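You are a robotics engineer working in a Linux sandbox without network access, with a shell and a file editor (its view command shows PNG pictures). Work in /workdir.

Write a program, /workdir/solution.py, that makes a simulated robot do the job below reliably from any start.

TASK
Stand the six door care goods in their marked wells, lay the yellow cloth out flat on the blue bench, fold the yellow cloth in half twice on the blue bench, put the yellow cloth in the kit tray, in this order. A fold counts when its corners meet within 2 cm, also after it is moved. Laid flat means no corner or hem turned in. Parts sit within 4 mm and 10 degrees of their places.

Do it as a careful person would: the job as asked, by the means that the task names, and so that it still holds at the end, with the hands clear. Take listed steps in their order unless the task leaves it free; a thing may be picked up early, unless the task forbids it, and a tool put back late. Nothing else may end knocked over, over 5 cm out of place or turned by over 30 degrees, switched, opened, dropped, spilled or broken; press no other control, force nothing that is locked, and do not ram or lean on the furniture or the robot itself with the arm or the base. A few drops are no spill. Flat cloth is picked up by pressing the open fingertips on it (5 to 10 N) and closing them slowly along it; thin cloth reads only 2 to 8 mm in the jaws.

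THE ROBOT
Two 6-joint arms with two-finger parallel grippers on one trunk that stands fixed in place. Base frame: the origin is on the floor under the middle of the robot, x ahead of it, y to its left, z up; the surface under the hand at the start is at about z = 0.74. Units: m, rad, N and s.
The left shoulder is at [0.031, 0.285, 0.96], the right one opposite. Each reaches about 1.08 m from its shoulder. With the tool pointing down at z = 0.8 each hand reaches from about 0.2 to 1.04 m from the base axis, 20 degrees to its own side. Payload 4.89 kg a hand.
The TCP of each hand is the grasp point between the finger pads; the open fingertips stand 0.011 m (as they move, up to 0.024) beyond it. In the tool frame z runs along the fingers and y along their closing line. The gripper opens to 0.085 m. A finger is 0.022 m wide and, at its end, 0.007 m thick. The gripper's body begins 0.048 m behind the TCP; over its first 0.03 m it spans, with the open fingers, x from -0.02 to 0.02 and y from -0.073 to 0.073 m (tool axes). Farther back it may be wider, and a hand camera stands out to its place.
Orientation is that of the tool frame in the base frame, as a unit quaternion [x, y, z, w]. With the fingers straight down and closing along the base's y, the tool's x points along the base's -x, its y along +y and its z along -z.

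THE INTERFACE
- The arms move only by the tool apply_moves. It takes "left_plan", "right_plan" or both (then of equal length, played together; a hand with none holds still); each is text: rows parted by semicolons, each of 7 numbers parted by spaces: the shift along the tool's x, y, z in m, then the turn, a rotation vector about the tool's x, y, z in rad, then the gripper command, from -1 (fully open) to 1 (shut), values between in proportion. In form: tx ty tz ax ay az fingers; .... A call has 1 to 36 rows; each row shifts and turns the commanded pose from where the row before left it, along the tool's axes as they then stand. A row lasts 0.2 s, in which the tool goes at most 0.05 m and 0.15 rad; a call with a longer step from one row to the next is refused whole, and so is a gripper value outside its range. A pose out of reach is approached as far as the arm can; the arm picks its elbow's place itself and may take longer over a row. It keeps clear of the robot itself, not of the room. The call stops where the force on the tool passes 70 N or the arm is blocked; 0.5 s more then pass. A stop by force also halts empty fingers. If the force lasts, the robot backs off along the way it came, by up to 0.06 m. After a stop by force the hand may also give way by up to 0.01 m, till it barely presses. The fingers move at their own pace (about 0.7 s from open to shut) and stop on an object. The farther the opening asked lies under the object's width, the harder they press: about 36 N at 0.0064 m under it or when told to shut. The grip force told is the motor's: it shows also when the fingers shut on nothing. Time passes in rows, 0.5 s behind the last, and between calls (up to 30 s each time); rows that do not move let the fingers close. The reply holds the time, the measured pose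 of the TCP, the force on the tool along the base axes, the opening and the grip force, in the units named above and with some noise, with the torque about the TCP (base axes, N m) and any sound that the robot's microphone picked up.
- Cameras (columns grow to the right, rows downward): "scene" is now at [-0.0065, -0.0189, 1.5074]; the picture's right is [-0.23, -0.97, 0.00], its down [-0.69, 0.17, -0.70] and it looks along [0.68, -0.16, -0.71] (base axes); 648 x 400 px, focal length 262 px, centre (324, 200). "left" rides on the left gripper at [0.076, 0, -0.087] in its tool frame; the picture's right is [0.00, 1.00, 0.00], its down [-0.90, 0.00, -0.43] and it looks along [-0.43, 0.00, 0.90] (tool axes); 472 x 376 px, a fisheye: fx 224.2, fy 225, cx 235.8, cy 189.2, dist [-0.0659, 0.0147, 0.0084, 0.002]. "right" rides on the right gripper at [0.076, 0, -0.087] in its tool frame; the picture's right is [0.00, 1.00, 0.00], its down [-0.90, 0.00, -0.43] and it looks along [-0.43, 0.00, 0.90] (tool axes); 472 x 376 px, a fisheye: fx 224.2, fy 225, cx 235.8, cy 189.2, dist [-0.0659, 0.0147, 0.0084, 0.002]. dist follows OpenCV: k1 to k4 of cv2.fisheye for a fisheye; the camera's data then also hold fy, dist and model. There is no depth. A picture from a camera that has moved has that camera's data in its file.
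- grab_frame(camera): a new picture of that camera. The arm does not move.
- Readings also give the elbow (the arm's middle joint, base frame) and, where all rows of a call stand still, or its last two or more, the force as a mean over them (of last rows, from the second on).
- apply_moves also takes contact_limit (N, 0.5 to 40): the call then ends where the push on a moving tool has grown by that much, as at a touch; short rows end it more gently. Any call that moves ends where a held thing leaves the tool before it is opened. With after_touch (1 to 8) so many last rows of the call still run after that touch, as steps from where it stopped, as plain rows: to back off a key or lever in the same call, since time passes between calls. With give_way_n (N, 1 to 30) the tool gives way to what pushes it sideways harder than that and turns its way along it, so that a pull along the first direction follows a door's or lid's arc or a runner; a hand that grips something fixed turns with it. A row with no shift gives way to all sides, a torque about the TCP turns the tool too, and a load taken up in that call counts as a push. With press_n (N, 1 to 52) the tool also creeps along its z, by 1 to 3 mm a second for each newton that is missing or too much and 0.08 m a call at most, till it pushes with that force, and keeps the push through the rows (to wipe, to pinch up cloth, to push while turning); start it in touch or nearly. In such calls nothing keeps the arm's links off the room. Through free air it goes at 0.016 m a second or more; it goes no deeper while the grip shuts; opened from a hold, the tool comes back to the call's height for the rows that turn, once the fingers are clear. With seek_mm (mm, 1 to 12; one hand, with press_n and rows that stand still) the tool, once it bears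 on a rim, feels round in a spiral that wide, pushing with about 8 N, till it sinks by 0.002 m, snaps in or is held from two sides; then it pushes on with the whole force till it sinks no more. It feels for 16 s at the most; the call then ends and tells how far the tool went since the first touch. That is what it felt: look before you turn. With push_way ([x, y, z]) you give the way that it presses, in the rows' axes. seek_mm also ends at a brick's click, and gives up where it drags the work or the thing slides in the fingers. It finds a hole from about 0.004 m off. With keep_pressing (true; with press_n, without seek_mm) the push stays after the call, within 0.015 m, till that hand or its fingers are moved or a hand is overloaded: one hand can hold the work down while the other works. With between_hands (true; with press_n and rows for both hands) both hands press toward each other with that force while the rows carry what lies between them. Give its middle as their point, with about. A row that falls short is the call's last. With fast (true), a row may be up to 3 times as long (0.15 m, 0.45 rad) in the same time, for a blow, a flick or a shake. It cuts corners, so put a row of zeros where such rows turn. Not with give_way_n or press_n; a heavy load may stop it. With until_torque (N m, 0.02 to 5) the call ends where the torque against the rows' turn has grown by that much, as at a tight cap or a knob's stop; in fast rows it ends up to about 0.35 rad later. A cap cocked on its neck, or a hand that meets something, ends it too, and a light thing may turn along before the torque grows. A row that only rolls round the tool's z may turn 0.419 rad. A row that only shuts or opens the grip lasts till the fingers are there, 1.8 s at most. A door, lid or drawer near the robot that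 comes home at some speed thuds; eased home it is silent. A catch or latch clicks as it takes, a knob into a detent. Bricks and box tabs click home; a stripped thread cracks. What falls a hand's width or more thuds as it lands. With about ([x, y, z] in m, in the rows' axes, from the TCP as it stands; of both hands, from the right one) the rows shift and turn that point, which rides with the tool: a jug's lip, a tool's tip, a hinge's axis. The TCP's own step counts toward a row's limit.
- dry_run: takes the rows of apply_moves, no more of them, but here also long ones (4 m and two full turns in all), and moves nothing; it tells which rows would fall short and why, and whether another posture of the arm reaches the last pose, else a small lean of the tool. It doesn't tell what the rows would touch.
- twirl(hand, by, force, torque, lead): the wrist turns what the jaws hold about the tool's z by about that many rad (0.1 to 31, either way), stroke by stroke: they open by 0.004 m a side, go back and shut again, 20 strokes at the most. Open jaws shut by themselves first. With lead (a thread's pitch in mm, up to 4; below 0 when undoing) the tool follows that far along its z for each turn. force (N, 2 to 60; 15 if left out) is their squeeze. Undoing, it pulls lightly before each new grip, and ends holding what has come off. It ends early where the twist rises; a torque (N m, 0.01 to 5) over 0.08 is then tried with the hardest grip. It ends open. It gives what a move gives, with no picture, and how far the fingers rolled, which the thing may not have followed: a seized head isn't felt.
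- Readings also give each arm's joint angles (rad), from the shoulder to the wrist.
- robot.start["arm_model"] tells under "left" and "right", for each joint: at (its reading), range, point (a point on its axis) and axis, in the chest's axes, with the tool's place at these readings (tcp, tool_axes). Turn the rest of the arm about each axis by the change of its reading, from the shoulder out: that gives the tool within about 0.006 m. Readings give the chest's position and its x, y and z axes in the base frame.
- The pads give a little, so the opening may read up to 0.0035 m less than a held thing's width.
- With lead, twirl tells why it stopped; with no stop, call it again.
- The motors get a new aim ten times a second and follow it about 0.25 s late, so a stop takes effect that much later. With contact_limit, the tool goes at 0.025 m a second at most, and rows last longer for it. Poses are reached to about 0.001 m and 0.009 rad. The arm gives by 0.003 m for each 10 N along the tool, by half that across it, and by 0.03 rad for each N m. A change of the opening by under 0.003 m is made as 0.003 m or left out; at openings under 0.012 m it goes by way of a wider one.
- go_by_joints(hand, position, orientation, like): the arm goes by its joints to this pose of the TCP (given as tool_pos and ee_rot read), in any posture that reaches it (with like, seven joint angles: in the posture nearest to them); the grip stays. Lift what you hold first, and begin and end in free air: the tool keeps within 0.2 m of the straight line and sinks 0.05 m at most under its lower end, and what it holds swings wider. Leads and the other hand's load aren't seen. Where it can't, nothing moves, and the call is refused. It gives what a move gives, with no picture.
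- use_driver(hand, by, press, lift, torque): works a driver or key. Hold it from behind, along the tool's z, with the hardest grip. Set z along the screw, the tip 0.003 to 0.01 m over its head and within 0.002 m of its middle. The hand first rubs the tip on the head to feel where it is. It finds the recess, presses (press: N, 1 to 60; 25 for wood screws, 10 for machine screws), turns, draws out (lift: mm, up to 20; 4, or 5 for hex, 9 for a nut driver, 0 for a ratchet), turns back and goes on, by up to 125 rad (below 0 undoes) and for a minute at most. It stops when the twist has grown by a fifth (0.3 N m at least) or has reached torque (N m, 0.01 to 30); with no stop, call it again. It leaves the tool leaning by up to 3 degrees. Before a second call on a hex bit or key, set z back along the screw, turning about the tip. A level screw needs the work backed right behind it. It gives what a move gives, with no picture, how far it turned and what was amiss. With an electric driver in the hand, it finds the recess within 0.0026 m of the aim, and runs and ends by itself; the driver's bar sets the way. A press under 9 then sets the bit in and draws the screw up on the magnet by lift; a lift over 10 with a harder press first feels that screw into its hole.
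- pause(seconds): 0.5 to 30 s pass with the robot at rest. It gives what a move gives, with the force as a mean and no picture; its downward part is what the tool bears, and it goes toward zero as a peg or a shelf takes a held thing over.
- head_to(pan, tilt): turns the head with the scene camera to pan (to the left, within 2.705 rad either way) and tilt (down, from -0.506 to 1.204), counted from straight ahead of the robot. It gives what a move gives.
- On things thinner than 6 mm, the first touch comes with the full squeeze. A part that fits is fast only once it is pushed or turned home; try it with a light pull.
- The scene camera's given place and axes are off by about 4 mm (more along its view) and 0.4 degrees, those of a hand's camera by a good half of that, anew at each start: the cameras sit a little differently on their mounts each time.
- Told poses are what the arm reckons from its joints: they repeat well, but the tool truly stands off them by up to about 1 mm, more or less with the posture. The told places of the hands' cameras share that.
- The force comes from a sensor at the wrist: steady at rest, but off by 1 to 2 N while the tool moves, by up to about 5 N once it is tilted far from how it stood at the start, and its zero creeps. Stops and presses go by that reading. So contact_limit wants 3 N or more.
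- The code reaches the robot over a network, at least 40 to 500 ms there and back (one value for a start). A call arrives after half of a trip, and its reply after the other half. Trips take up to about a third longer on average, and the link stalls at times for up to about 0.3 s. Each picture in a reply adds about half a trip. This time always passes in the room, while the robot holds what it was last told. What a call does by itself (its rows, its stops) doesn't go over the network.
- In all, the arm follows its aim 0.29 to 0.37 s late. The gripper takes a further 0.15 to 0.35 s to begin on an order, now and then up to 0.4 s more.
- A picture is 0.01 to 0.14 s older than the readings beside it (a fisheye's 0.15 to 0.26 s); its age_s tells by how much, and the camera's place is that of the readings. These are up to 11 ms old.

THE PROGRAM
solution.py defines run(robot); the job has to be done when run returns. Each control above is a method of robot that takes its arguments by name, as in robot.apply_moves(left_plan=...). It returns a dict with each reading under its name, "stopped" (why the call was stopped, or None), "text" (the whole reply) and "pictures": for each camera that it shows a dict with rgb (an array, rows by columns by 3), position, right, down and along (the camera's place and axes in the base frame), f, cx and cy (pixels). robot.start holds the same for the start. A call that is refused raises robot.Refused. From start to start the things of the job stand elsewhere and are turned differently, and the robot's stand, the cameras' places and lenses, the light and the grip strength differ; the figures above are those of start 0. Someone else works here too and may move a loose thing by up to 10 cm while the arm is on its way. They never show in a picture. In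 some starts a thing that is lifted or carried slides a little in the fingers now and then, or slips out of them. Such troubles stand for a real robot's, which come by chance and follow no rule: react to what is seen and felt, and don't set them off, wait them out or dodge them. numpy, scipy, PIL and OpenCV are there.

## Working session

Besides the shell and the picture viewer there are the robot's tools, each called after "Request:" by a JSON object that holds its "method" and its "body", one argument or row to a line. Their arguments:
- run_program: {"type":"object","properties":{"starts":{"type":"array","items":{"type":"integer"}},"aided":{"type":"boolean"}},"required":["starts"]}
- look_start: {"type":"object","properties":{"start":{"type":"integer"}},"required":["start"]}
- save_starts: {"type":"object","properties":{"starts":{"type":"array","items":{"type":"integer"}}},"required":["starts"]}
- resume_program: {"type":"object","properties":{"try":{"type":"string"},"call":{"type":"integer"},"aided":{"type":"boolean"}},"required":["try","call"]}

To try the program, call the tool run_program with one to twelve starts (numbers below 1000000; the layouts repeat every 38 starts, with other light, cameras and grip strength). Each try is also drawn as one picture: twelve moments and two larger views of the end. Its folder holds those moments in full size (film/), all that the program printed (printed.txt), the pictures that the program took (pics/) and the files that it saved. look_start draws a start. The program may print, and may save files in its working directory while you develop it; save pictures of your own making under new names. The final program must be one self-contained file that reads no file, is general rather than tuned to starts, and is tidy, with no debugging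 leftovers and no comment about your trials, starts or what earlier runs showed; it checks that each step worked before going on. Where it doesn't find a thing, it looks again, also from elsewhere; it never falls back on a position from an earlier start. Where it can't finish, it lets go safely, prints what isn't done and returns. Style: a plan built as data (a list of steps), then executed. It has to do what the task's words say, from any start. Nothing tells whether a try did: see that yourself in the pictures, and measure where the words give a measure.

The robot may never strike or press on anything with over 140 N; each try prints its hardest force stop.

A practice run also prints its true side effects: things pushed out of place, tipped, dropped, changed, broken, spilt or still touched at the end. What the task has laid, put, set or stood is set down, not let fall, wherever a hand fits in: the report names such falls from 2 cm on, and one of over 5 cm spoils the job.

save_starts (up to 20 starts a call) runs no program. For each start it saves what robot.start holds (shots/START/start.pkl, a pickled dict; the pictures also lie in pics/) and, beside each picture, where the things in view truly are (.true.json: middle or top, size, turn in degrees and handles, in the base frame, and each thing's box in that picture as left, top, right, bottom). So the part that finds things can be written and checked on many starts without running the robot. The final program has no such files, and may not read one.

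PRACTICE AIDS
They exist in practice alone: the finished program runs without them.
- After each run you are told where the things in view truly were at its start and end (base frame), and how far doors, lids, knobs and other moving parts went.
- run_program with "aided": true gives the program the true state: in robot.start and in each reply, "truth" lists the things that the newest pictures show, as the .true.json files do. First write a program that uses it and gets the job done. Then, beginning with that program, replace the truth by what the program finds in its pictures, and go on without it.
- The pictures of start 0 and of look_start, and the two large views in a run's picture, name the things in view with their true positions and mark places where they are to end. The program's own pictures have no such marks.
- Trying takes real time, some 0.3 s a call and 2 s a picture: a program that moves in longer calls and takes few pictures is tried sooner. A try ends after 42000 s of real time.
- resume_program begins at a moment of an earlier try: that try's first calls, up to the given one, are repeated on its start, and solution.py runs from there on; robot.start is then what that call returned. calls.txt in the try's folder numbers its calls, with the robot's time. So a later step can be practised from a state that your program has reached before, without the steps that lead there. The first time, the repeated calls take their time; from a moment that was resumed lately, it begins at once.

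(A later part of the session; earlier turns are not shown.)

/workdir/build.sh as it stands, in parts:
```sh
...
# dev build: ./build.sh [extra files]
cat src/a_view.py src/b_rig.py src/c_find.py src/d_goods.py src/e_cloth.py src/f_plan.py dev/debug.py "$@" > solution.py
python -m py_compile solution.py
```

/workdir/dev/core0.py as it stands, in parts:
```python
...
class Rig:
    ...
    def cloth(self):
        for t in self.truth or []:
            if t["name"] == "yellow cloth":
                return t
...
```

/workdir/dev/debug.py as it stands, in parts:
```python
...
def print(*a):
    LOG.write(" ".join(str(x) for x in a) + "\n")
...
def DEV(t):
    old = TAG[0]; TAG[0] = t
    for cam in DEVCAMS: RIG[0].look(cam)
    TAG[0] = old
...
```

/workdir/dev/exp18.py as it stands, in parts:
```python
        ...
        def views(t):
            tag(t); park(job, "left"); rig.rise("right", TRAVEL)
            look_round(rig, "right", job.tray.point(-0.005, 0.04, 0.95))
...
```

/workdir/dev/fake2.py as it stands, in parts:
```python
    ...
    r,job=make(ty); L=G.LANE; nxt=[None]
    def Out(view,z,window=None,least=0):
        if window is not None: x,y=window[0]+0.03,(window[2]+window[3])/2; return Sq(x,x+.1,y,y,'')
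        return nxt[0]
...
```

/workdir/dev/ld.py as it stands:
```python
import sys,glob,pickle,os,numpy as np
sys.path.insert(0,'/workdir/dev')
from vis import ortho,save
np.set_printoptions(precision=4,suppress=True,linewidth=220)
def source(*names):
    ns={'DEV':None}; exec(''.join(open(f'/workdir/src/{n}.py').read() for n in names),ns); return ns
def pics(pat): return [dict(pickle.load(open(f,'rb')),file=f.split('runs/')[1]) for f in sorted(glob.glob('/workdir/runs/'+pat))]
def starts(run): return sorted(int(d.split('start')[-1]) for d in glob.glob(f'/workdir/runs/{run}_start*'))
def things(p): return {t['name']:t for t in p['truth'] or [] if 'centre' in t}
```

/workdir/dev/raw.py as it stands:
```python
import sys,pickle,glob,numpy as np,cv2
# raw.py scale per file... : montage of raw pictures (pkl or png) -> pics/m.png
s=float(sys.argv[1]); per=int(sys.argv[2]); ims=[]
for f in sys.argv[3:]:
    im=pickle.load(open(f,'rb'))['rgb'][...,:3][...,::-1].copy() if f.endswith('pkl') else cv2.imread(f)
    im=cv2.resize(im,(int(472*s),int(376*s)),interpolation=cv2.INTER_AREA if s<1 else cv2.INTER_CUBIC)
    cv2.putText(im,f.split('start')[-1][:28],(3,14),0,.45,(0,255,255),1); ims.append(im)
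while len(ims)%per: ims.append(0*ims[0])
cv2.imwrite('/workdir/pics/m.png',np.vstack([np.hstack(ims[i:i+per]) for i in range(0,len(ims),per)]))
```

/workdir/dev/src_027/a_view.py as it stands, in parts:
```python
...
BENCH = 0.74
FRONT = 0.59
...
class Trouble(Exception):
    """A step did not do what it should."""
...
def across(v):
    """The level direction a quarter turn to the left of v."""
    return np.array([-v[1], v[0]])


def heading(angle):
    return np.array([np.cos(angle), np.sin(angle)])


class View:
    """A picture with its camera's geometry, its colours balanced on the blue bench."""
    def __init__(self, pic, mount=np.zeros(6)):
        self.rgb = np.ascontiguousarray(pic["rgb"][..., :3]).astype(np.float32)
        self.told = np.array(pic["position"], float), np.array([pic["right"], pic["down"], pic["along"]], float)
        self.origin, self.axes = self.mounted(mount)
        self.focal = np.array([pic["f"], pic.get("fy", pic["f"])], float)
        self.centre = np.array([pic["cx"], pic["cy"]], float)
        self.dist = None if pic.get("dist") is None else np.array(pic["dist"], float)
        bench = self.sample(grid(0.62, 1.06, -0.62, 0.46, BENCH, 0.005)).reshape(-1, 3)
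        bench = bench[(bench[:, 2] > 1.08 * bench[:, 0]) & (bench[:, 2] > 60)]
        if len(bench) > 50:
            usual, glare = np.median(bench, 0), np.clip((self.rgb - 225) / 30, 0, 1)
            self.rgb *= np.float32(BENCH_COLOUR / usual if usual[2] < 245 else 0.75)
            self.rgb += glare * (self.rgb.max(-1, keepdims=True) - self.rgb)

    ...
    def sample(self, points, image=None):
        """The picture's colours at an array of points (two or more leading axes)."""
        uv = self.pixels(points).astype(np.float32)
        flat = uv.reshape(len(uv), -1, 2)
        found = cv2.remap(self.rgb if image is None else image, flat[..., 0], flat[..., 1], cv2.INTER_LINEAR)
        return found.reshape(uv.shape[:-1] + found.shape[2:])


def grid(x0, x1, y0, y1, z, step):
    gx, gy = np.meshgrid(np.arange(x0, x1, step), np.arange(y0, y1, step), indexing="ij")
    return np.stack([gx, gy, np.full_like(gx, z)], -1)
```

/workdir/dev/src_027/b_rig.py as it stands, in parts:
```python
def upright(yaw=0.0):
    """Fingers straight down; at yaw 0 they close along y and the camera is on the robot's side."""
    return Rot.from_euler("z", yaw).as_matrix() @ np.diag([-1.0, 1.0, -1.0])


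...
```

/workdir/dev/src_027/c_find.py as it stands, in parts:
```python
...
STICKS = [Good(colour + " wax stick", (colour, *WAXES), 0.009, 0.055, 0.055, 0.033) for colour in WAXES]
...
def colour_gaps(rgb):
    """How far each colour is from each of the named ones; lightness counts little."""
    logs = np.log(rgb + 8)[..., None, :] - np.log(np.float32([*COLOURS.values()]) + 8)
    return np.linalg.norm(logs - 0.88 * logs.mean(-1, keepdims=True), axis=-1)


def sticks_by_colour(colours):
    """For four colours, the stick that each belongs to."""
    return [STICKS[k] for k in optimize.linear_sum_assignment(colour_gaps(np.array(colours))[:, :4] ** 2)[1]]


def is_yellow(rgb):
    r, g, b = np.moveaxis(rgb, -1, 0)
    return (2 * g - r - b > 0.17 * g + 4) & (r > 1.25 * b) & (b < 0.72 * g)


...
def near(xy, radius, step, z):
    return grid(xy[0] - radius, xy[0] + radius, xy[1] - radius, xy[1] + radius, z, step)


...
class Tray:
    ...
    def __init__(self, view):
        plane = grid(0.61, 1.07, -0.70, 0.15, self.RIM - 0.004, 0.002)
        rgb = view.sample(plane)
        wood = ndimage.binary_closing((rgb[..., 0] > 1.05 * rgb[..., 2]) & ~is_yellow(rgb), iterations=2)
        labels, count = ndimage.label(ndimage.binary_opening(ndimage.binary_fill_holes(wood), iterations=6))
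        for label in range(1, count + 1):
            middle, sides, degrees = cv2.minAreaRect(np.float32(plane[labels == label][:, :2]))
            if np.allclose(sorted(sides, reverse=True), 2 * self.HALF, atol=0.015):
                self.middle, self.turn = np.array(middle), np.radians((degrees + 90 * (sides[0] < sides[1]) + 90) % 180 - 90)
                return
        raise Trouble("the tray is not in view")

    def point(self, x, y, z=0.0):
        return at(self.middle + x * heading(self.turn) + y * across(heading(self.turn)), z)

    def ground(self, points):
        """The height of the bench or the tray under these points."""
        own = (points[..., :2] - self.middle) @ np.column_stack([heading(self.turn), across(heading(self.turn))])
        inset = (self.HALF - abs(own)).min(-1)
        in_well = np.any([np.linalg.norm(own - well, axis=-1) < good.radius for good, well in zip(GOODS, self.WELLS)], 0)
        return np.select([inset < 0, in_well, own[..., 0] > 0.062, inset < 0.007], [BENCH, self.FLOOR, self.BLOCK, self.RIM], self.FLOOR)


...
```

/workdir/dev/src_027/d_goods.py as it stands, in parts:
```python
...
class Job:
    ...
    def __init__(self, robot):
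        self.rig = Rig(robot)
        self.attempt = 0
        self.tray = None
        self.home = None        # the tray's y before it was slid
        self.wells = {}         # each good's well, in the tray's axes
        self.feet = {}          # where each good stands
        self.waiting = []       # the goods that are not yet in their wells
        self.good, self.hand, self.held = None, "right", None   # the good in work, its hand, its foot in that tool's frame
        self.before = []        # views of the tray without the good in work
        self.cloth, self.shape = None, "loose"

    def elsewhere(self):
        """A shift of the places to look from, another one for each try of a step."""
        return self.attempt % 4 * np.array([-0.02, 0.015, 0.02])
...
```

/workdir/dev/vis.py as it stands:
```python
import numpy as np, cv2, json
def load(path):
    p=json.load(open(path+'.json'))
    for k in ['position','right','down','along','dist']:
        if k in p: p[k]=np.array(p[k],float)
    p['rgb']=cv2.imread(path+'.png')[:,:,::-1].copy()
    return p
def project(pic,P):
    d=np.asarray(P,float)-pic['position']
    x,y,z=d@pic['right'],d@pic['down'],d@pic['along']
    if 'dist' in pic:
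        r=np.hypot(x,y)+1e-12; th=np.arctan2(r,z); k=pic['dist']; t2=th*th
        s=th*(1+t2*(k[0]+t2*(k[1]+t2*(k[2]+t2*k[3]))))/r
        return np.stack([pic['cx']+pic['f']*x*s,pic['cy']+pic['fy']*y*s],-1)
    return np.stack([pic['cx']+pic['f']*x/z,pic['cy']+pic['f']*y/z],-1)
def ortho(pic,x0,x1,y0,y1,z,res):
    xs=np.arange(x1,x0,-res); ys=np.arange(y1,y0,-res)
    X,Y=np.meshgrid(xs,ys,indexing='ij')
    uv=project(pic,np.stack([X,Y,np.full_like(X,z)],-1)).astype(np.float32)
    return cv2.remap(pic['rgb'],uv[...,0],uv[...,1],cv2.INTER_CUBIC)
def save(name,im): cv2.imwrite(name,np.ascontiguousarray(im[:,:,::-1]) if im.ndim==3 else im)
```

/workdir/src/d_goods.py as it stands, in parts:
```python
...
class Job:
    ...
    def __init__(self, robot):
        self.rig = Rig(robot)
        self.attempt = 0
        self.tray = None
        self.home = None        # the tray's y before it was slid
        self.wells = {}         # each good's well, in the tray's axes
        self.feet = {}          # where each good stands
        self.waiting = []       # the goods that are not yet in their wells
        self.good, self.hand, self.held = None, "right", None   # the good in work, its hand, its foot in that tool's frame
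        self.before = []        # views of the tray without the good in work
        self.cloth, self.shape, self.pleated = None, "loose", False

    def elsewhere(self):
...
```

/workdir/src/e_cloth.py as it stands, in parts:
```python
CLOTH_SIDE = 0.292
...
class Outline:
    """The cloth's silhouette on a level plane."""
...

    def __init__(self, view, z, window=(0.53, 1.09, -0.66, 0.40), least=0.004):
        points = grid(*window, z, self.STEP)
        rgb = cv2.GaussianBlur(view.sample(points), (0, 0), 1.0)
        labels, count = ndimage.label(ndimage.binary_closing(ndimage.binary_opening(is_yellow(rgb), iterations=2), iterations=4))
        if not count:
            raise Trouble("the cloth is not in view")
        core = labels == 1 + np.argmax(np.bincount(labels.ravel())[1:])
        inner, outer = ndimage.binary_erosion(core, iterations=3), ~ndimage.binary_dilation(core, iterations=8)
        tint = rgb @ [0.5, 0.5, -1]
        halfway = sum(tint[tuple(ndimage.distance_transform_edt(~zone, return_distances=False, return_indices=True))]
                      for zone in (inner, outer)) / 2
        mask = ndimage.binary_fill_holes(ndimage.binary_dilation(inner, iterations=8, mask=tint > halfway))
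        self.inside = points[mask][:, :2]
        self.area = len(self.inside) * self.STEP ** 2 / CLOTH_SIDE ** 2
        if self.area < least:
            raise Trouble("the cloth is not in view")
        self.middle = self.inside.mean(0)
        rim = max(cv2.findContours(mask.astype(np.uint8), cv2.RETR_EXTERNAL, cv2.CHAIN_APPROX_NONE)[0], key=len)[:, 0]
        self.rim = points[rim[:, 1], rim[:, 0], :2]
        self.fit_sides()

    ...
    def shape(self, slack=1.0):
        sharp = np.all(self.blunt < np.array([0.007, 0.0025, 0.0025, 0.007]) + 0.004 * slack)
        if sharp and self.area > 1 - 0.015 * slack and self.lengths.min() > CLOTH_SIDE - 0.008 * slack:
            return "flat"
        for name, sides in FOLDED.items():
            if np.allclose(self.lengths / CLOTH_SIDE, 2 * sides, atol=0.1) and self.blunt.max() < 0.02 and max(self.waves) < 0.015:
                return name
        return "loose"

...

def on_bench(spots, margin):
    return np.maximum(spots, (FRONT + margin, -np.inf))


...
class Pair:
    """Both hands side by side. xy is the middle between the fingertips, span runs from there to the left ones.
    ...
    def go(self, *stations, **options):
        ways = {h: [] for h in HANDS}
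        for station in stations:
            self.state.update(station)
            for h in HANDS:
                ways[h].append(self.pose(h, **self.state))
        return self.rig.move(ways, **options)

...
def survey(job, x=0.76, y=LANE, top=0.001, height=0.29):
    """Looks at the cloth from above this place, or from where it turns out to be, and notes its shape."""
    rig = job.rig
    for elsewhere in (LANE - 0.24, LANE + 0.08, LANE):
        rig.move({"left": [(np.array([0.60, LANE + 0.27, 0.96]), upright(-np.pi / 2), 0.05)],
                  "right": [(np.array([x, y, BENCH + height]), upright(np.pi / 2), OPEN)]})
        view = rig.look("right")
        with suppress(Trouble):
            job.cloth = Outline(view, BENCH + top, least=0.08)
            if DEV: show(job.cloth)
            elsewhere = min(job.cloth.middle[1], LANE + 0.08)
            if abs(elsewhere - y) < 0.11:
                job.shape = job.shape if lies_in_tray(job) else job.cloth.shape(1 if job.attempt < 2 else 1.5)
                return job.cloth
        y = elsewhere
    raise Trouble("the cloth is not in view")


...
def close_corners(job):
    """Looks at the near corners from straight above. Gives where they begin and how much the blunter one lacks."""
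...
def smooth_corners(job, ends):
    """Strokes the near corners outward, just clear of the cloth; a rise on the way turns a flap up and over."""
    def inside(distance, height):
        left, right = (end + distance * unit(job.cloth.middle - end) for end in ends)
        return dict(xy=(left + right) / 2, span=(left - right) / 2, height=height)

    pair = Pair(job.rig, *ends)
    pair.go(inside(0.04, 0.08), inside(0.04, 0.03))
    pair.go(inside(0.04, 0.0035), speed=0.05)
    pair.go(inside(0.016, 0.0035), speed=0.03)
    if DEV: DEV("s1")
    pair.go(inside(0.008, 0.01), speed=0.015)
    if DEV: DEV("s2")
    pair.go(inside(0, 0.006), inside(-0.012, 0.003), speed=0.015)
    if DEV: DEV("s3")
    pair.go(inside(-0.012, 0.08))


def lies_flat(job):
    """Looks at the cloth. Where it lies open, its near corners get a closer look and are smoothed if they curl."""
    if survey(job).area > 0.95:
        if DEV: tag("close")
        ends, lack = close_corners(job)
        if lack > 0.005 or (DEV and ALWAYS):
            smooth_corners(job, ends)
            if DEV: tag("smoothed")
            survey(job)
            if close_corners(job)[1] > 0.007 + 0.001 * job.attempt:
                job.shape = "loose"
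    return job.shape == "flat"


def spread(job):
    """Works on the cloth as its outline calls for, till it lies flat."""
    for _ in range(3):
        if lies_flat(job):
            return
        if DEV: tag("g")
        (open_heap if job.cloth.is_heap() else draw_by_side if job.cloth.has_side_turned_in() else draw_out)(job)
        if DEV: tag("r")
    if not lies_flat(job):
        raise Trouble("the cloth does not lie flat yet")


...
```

```bash
cd /workdir; export OMP_NUM_THREADS=1; python - <<'E'
import sys; sys.path.insert(0,'dev')
from ld import *
n=source('a_view'); R=[]
for run in ('024','027'):
  for s in starts(run):
    for p in pics(f'{run}_start{s}/d*_gf1_left.pkl')[-1:]:
        v=n['View'](p); raw=p['rgb'][...,:3].astype(np.float32)
        c=v.sample(n['near']((.635,.02),.01,.002,.741),raw).reshape(-1,3); b=v.sample(n['near']((.635,.09),.01,.002,.741),raw).reshape(-1,3)
        R.append((np.median(b,0)[2],p['file'],np.median(b,0).round(),np.median(c,0).round()))
for r in sorted(R,key=lambda r:-r[0])[:7]: print(*r[1:])
E
python dev/raw.py 1 3 runs/024_start18/d*_gf1_left.pkl runs/024_start33/d*_gf1_left.pkl runs/024_start21/d*_fold1_right.pkl
```

```text
Traceback (most recent call last):
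  File "<stdin>", line 8, in <module>
KeyError: 'near'
```

View /workdir/pics/m.png

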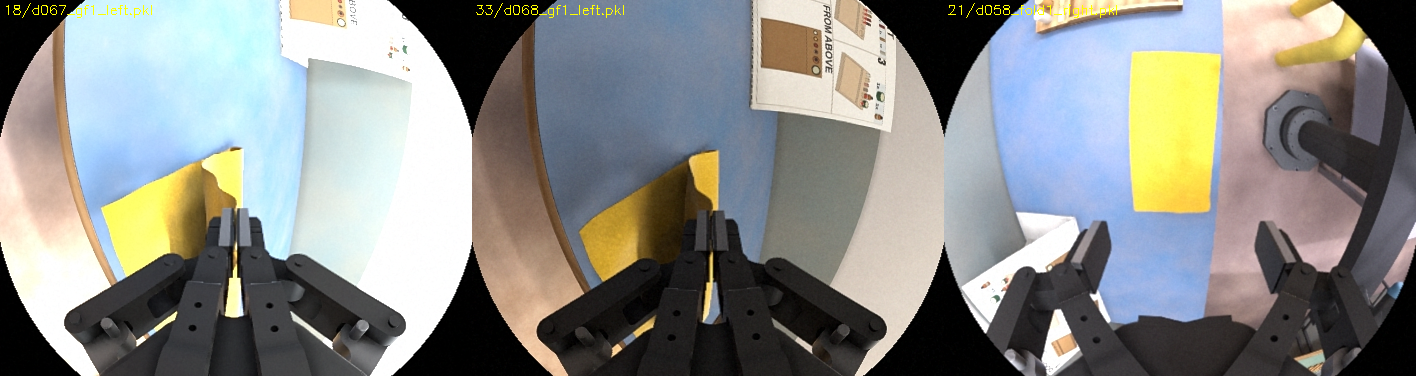

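```bash
cd /workdir; export OMP_NUM_THREADS=1; python - <<'E'
import sys; sys.path.insert(0,'dev')
from ld import *
n=source('a_view')
for run in ('024','027'):
  o=[]
  for s in starts(run):
    r=[]
    for h in ('left','right'):
        L=[]
        for p in pics(f'{run}_start{s}/d*_{h}.pkl')[::3]:
            v=n['View'](p); raw=p['rgb'][...,:3].astype(np.float32)
            b=v.sample(n['grid'](.62,1.06,-.62,.46,.74,.01),raw).reshape(-1,3); b=b[(b[:,2]>1.08*b[:,0])&(b[:,2]>60)]
            if len(b)>20: L.append(np.median(b,0)[1])
        r.append('%s%.0f-%.0f-%.0f'%(h[0],*np.percentile(L,[0,50,100])))
    o.append(f'{s}: '+' '.join(r))
  print(' | '.join(o))
E
```

```text
0: l127-148-173 r109-122-130 | 1: l127-155-173 r117-132-141 | 3: l130-145-160 r106-123-141 | 5: l122-134-161 r116-131-144 | 7: l142-159-170 r141-154-170 | 16: l147-154-161 r121-136-163 | 17: l132-158-176 r129-154-165 | 18: l214-243-248 r130-141-150 | 21: l112-135-157 r159-173-191 | 23: l125-162-185 r123-142-156 | 28: l116-123-134 r107-121-131 | 33: l130-143-175 r135-154-176
40: l120-132-149 r127-142-157 | 42: l138-160-191 r133-149-167 | 44: l140-155-182 r133-153-179 | 46: l122-159-177 r121-135-168 | 47: l124-136-146 r121-137-149 | 48: l119-149-150 r127-147-165 | 49: l136-151-164 r129-145-167 | 50: l139-147-152 r136-141-159 | 51: l135-160-186 r136-156-177 | 52: l137-144-163 r133-147-156 | 53: l125-142-148 r134-159-187 | 57: l132-158-187 r147-174-193
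```

```bash
cd /workdir; export OMP_NUM_THREADS=1; cat > dev/bright.py <<'E'
import sys; sys.path.insert(0,'/workdir/dev')
from ld import *
import cv2
# bright.py level [what] : finders on pictures whose bench green is brought to this level
n=source('a_view','b_rig','c_find','d_goods','e_cloth'); View,Tr=n['View'],n['Trouble']; level=float(sys.argv[1]); what=sys.argv[2:]
def expose(p,g): return dict(p,rgb=np.clip(p['rgb'][...,:3]*g,0,255).astype(np.uint8))
def gain(P):
    L=[]
    for p in P:
        v=View(p); b=v.sample(n['grid'](.62,1.06,-.62,.46,.74,.01),p['rgb'][...,:3].astype(np.float32)).reshape(-1,3); b=b[(b[:,2]>1.08*b[:,0])&(b[:,2]>60)]; L.append(np.median(b,0)[1])
    return level/np.median(L) if level else 1
for run,s in [('027',s) for s in (40,44,46,47,49,53,57)]+[('024',21)]:
    P=pics(f'{run}_start{s}/d*_right.pkl'); g=gain(P[::4]); out=[]
    V=lambda p:View(expose(p,g),p['mount'])
    if 'tray' in what:
        W=[p for p in P if '_wells_' in p['file']]
        for p in [W[0]]+[p for p in P if '_room_' in p['file'] or '_back_' in p['file']]:
            try: t=n['Tray'](V(p)); out.append('T%.0f'%(1000*np.linalg.norm(t.middle-things(p)['kit tray']['centre'][:2])))
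            except Tr: out.append('T-')
        t=n['Tray'](View(W[0])); views=[V(p) for p in W[:4]]; ref=[View(p) for p in W[:4]]; E=[]
        for v,r in zip(views,ref):
            for good,w in zip(n['GOODS'],t.WELLS):
                a,b=n['find_well'](v,good,t.point(*w)),n['find_well'](r,good,t.point(*w)); E.append(np.nan if a is None or b is None else np.linalg.norm(a-b)*1000)
        E=np.array(E); out.append(f'wells {np.isfinite(E).sum()} {np.isfinite(E[12:18]).sum()} max {np.nanmax(E):.1f}')
        marks=[n['near'](n['find_well'](ref[2],good,t.point(*w))-.0275*n['X'],.002,.0005,t.BLOCK) for good,w in zip(n['GOODS'][:4],t.WELLS)]
        out.append(''.join(k.name[:2] for k in n['sticks_by_colour']([np.median(views[2].sample(m),(0,1)) for m in marks])))
    if 'hover' in what:
        for p in P:
            for good in n['GOODS']:
                if f"_{good.name.split()[0]}_" in p['file'] and good.name in things(p):
                    c=np.array(things(p)[good.name]['centre']); tcp=np.array(p['now']['right_tool_pos'])
                    if abs(tcp[2]-.85)<.003 and np.linalg.norm(tcp[:2]-c[:2])<.01:
                        a,b=(n['pinpoint'](v,good,n['at'](c,.74)) for v in (V(p),View(p,p['mount']))); out.append(good.name[:2]+('-' if a is None else '%.1f'%(1000*np.linalg.norm(a-b))))
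    if 'cloth' in what:
        for tag,z in (('spread',.741),('r',.741),('fold1',.743),('fold1t',.743),('fold2',.744),('end',.756)):
            Q=[p for p in P if f'_{tag}_' in p['file']]
            for p in Q[:1] if tag=='spread' else Q[-1:]:
                try: a,b=n['Outline'](V(p),z),n['Outline'](View(p,p['mount']),z); out.append(f"{a.shape()} {a.area-b.area:+.2f} {1000*np.abs(a.tips-b.tips).max():.0f}")
                except Tr: out.append(tag+'-')
    print(s,round(g,2),' | '.join(out),flush=True)
E
python dev/bright.py 245 tray hover > /tmp/b1 2>&1 & python dev/bright.py 245 cloth > /tmp/b2 2>&1; wait; cat /tmp/b1 /tmp/b2
```

```text
40 1.75 T2 | T- | T- | T- | T13 | wells 24 6 max 0.1 | whberebr | br0.0 | be0.0 | wh0.0 | do0.1 | do0.1 | gr0.0 | re0.0
44 1.57 T0 | T9 | T8 | T7 | T7 | wells 24 6 max 0.2 | whbrrebe | re0.0 | wh0.1 | do0.0 | do0.3 | br0.0 | be0.0 | gr0.1 | gr0.0
46 1.8 T4 | T13 | T12 | T13 | T12 | wells 24 6 max 0.2 | whbrrebe | gr0.2 | re0.0 | br0.0 | be0.1 | do0.1 | do0.3 | wh0.1
47 1.81 T2 | T- | T9 | T9 | T11 | wells 24 6 max 0.2 | whberebr | br0.0 | wh0.1 | wh0.4 | do0.0 | do0.5 | gr0.1 | be0.1 | re0.0
49 1.69 T3 | T- | T- | T- | T- | wells 24 6 max 0.3 | whberebr | wh0.1 | be0.0 | gr0.0 | br0.0 | do0.0 | do0.5 | re0.0
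53 1.58 T5 | T- | T8 | T7 | T- | wells 24 6 max 0.3 | whberebr | do0.0 | do1.1 | be0.0 | wh0.1 | br0.0 | gr0.1 | re0.0
57 1.42 T2 | T- | T- | T- | T- | wells 24 6 max 0.1 | whbrrebe | gr0.1 | wh0.2 | br0.0 | be0.1 | re0.0 | do0.0 | do0.1
21 1.44 T5 | T8 | T7 | wells 24 6 max 0.1 | whberebr | re0.0 | do0.0 | do0.7 | wh0.1 | be0.1 | gr0.1 | br0.0
40 1.75 loose +0.00 6 | flat -0.00 3 | wide -0.01 2 | long -0.00 3 | quarter +0.00 1 | loose +0.08 25
44 1.57 loose +0.01 5 | loose -0.04 17 | wide -0.00 2 | loose -0.02 4 | loose -0.07 16 | loose +0.03 21
46 1.8 loose -0.05 37 | flat -0.02 4 | loose -0.03 32 | long -0.01 4 | loose -0.09 68 | loose +0.06 29
47 1.81 loose +0.01 4 | flat -0.01 3 | wide -0.00 2 | long -0.00 3 | quarter -0.00 3 | loose +0.05 27
49 1.69 loose +0.01 2 | flat -0.01 3 | wide -0.00 2 | long -0.01 3 | quarter -0.00 2 | loose +0.06 24
53 1.58 loose -0.00 3 | flat -0.01 2 | wide -0.01 2 | long -0.02 4 | quarter -0.01 8 | loose +0.06 22
57 1.42 loose -0.05 3 | loose -0.04 9 | loose -0.25 87 | loose -0.31 176 | loose -0.16 118 | loose -0.02 44
21 1.44 loose -0.01 12 | flat -0.02 3 | wide -0.02 2
```

```bash
cd /workdir; export OMP_NUM_THREADS=1; cat > /tmp/v.py <<'E'
import sys; sys.path.insert(0,'/workdir/dev')
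from ld import *
import cv2
n=source('a_view','b_rig','c_find','d_goods','e_cloth'); rows=[]
for s,g in ((49,1.69),(57,1.42)):
    row=[]
    for pat in ('room','fold1t'):
        p=pics(f'027_start{s}/d*_{pat}_right.pkl')[0]; q=dict(p,rgb=np.clip(p['rgb'][...,:3]*g,0,255).astype(np.uint8)); v=n['View'](q,p['mount'])
        pts=n['grid'](.6,.96,-.5,-.14,.766,.0012) if pat=='room' else n['grid'](.57,.93,-.24,.12,.743,.0012); rgb=v.sample(pts); y=n['is_yellow'](rgb); w=(rgb[...,0]>1.05*rgb[...,2])
        row+=[v.sample(pts,q['rgb'].astype(np.float32)),np.dstack([w*255,y*255,0*y])]
    rows.append(np.hstack([r[::-1,::-1][:300,:300] for r in row]))
save('/workdir/pics/m.png',np.vstack(rows).astype(np.uint8))
E
python /tmp/v.py
```

```text
(no output)
```

View /workdir/pics/m.png

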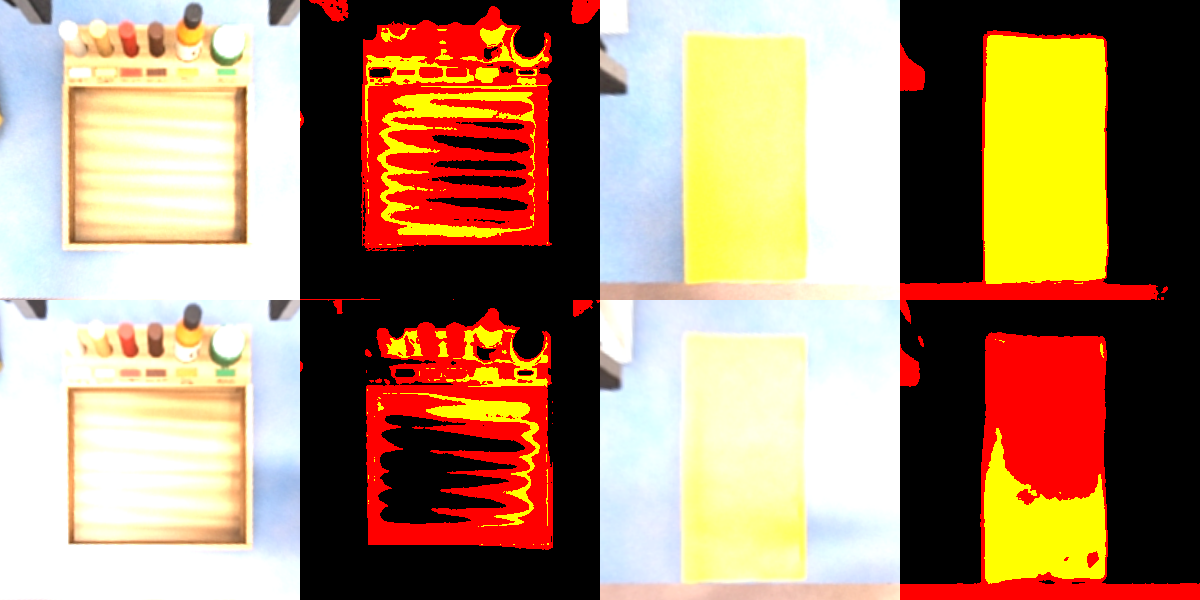

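```bash
cd /workdir; export OMP_NUM_THREADS=1; python - <<'E'
def edit(p,*pairs):
    s=open(p).read()
    for a,b in pairs:
        assert s.count(a)==1,(a,s.count(a)); s=s.replace(a,b)
    open(p,'w').write(s)
edit('src/a_view.py',('''        bench = self.sample(grid(0.62''','''        blurred = cv2.GaussianBlur(self.rgb, (0, 0), 0.8)
        self.pale_yellow = np.float32((blurred[..., :2].min(-1) > 243) & (blurred[..., 2] < 243))     # where red and green are clipped
        bench = self.sample(grid(0.62'''))
edit('src/c_find.py',('''    """For four colours, the stick that each belongs to."""
    return [STICKS[k] for k in optimize.linear_sum_assignment(colour_gaps(np.array(colours))[:, :4] ** 2)[1]]
''','''    """For four colours, the stick that each belongs to: white is the bluer of the light ones, red the redder of the dark ones."""
    r, g, b = np.transpose(colours)
    order = np.argsort(-g)
    ranks = sorted(order[:2], key=lambda k: r[k] / b[k]) + sorted(order[2:], key=lambda k: g[k] / r[k])
    return [STICKS[ranks.index(k)] for k in range(4)]
'''),('''        plane = grid(0.61, 1.07, -0.70, 0.15, self.RIM - 0.004, 0.002)
        rgb = view.sample(plane)
        wood = ndimage.binary_closing((rgb[..., 0] > 1.05 * rgb[..., 2]) & ~is_yellow(rgb), iterations=2)
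        labels, count = ndimage.label(ndimage.binary_opening(ndimage.binary_fill_holes(wood), iterations=6))
        for label in range(1, count + 1):
            middle, sides, degrees = cv2.minAreaRect(np.float32(plane[labels == label][:, :2]))
            if np.allclose(sorted(sides, reverse=True), 2 * self.HALF, atol=0.015):
                self.middle, self.turn = np.array(middle), np.radians((degrees + 90 * (sides[0] < sides[1]) + 90) % 180 - 90)
                return
        raise Trouble("the tray is not in view")
''','''        """Finds the place and turn at which there is most wood just inside the rim's outline and least just outside."""
        plane = grid(FRONT, 1.07, -0.70, 0.15, self.RIM, 0.002)
        rgb = view.sample(plane)
        wood, fits = np.float32(rgb[..., 0] > 1.03 * rgb[..., 2]), []
        for turn in np.radians(np.arange(-30, 31)):
            inset = (self.HALF - abs(near((0, 0), 0.19, 0.002, 0) @ upright(turn))[..., :2]).min(-1)
            stencil = np.float32(inset / 0.004 * np.exp(-(inset / 0.004) ** 2))
            scores = cv2.filter2D(wood, -1, stencil / stencil[stencil > 0].sum(), borderType=cv2.BORDER_CONSTANT)
            fits.append((scores.max(), plane.reshape(-1, 3)[scores.argmax(), :2], turn))
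        score, self.middle, self.turn = max(fits, key=lambda fit: fit[0])
        if DEV: self.score = score
        if score < 0.5:
            raise Trouble("the tray is not in view")
'''),('''        own = (points[..., :2] - self.middle) @ np.column_stack([heading(self.turn), across(heading(self.turn))])
''','''        own = (points[..., :2] - self.middle) @ np.column_stack([heading(self.turn), across(heading(self.turn))])
'''))
edit('src/e_cloth.py',('''window=(0.53, 1.09, -0.66, 0.40), least=0.004):''','''window=(0.53, 1.09, -0.66, 0.40), least=0.004, beside=None):'''),
('''        labels, count = ndimage.label(ndimage.binary_closing(ndimage.binary_opening(is_yellow(rgb), iterations=2), iterations=4))
''','''        yellow = is_yellow(rgb) | (view.sample(points, view.pale_yellow) > 0.5)
        if beside:
            yellow &= ~ndimage.binary_dilation(beside.ground(points) > BENCH, iterations=15)
        labels, count = ndimage.label(ndimage.binary_closing(ndimage.binary_opening(yellow, iterations=2), iterations=4))
'''),
('''            job.cloth = Outline(view, BENCH + top, least=0.08)
''','''            job.cloth = find_cloth(view, BENCH + top, job.tray)
'''),
('''def on_bench(spots, margin):''','''def find_cloth(view, z, tray):
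    """The cloth beside the tray, or else in it."""
    try:
        return Outline(view, z, least=0.08, beside=tray)
    except Trouble:
        return Outline(view, z, least=0.08)


def on_bench(spots, margin):'''),
('''        sharp = np.all(self.blunt < np.array([0.007, 0.0025, 0.0025, 0.007]) + 0.004 * slack)
        if sharp and self.area > 1 - 0.015 * slack and self.lengths.min() > CLOTH_SIDE - 0.008 * slack:
''','''        if self.area > 1 - 0.015 * slack and self.lengths.min() > CLOTH_SIDE - 0.008 * slack and self.blunt.max() < 0.015:
'''))
s=open('src/e_cloth.py').read()
a=s.index('    pair = Pair(job.rig, *ends)'); b=s.index('def spread(job)')
s=s[:a]+'''    pair = Pair(job.rig, *ends)
    pair.go(inside(0.035, 0.08), inside(0.035, 0.03))
    pair.go(inside(0.035, 0.006), speed=0.05)
    pair.go(inside(0.018, 0.006), inside(0.01, 0.009), inside(0, 0.006), inside(-0.012, 0.003), speed=0.02)
    pair.go(inside(-0.012, 0.08))


def lies_flat(job):
    """Looks at the cloth, then closely at its near corners, and smooths them where they curl. A corner that
    two more draws have not opened is left as it is."""
    survey(job)
    if job.shape != "flat":
        return False
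    if DEV: tag("close")
    ends, lack = close_corners(job)
    if lack > 0.005:
        smooth_corners(job, ends)
        if DEV: tag("smoothed")
        survey(job)
        ends, lack = close_corners(job)
    if max(lack, *job.cloth.blunt[1:3]) > 0.007:
        job.redraws += 1
        print("a corner of the cloth is turned in")
        return job.shape == "flat" and job.redraws > 2
    return job.shape == "flat"


'''+s[b:]
open('src/e_cloth.py','w').write(s)
edit('src/d_goods.py',('''        self.cloth, self.shape, self.pleated = None, "loose", False
''','''        self.cloth, self.shape = None, "loose"
        self.pleated = False    # whether the heap has been drawn out once
        self.redraws = 0        # how often the cloth lay flat but for a corner
'''))
edit('dev/bright.py',("a,b=n['Outline'](V(p),z),n['Outline'](View(p,p['mount']),z)","T=n['Tray'].__new__(n['Tray']); T.turn=0; T.middle=np.array([.795,-.33 if tag=='end' else -.43]); a,b=n['find_cloth'](V(p),z,T),n['find_cloth'](View(p,p['mount']),z,T)"),
("out.append('T%.0f'%(1000*np.linalg.norm(t.middle-things(p)['kit tray']['centre'][:2])))","out.append('T%.0f,%.0f %.0f %.2f'%(*1000*(t.middle-things(p)['kit tray']['centre'][:2]),np.degrees(t.turn),t.score))"),
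("n=source('a_view','b_rig','c_find','d_goods','e_cloth');","n=source('a_view','b_rig','c_find','d_goods','e_cloth'); n['DEV']=1;"))
edit('dev/fake2.py',("window=None,least=0):","window=None,least=0,beside=None):"))
E
(python dev/bright.py 245 tray; python dev/bright.py 0 tray) > /tmp/b1 2>&1 & python dev/bright.py 245 cloth > /tmp/b2 2>&1; wait; cat /tmp/b1 /tmp/b2
```

```text
40 1.75 T1,4 -1 0.58 | T3,2 0 0.60 | T-1,1 0 0.62 | T-1,1 0 0.77 | T6,5 -1 0.53 | wells 24 6 max 0.1 | whberebr
44 1.57 T- | T- | T- | T- | T6,2 -1 0.50 | wells 24 6 max 0.2 | whberebr
46 1.8 T- | T7,2 -1 0.53 | T8,2 -1 0.52 | T- | T7,2 -1 0.55 | wells 24 6 max 0.2 | whberebr
47 1.81 T3,2 -1 0.55 | T5,2 0 0.55 | T5,2 -1 0.52 | T- | T5,3 -1 0.54 | wells 24 6 max 0.2 | whberebr
49 1.69 T5,0 -1 0.54 | T5,2 0 0.56 | T1,2 1 0.62 | T1,2 1 0.63 | T5,2 0 0.57 | wells 24 6 max 0.3 | whberebr
53 1.58 T-1,0 0 0.54 | T-1,1 1 0.72 | T2,2 0 0.56 | T2,2 0 0.55 | T1,1 -1 0.60 | wells 24 6 max 0.3 | whberebr
57 1.42 T-5,-2 1 0.62 | T- | T- | T-2,-3 2 0.53 | T-2,-3 1 0.56 | wells 24 6 max 0.1 | whberebr
21 1.44 T- | T- | T- | wells 24 6 max 0.1 | whberebr
40 1 T-5,2 0 0.87 | T-1,2 0 0.81 | T-1,1 0 0.86 | T-1,1 0 0.84 | T0,1 0 0.84 | wells 24 6 max 0.0 | whberebr
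44 1 T-1,0 0 0.86 | T1,0 0 0.79 | T1,0 1 0.79 | T1,0 1 0.81 | T0,0 0 0.76 | wells 24 6 max 0.0 | whberebr
46 1 T1,-2 0 0.71 | T1,0 0 0.79 | T2,0 0 0.79 | T2,0 0 0.80 | T1,0 0 0.81 | wells 24 6 max 0.0 | whberebr
47 1 T-3,0 0 0.90 | T-1,0 1 0.82 | T-1,0 0 0.84 | T-1,0 0 0.84 | T-1,1 0 0.81 | wells 24 6 max 0.0 | whberebr
49 1 T-3,-2 0 0.80 | T-1,0 0 0.81 | T-1,0 0 0.82 | T-1,0 0 0.82 | T1,0 0 0.78 | wells 24 6 max 0.0 | whberebr
53 1 T-7,-2 0 0.90 | T-3,-1 1 0.83 | T-2,0 1 0.82 | T-2,0 1 0.82 | T-1,-1 0 0.81 | wells 24 6 max 0.0 | whberebr
57 1 T-3,-2 1 0.77 | T-1,0 1 0.63 | T-2,-1 1 0.64 | T0,-1 1 0.69 | T2,-1 -1 0.67 | wells 24 6 max 0.0 | whberebr
21 1 T-1,2 0 0.74 | T1,0 0 0.78 | T1,1 1 0.75 | wells 24 6 max 0.0 | whberebr
40 1.75 loose +0.01 5 | flat +0.01 4 | loose +0.11 70 | long +0.01 3 | quarter +0.00 2 | loose +0.09 25
44 1.57 loose +0.01 5 | flat -0.01 3 | wide +0.00 3 | long -0.00 3 | quarter -0.00 2 | loose +0.11 27
46 1.8 loose -0.00 3 | flat -0.00 4 | loose +0.07 70 | long +0.00 2 | quarter -0.01 3 | loose +0.08 29
47 1.81 loose +0.02 7 | flat +0.00 2 | wide +0.00 1 | long +0.01 2 | quarter -0.00 2 | loose +0.07 27
49 1.69 loose +0.01 2 | flat +0.05 70 | loose +0.06 70 | loose +0.08 93 | quarter +0.00 2 | loose +0.19 90
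53 1.58 loose +0.01 5 | flat +0.05 68 | loose +0.10 67 | loose +0.10 94 | quarter -0.01 3 | loose +0.07 22
57 1.42 loose +0.01 5 | flat +0.00 2 | loose +0.04 87 | long -0.00 6 | loose -0.09 43 | loose +0.07 21
21 1.44 loose +0.00 5 | flat -0.01 2 | wide -0.01 2
```

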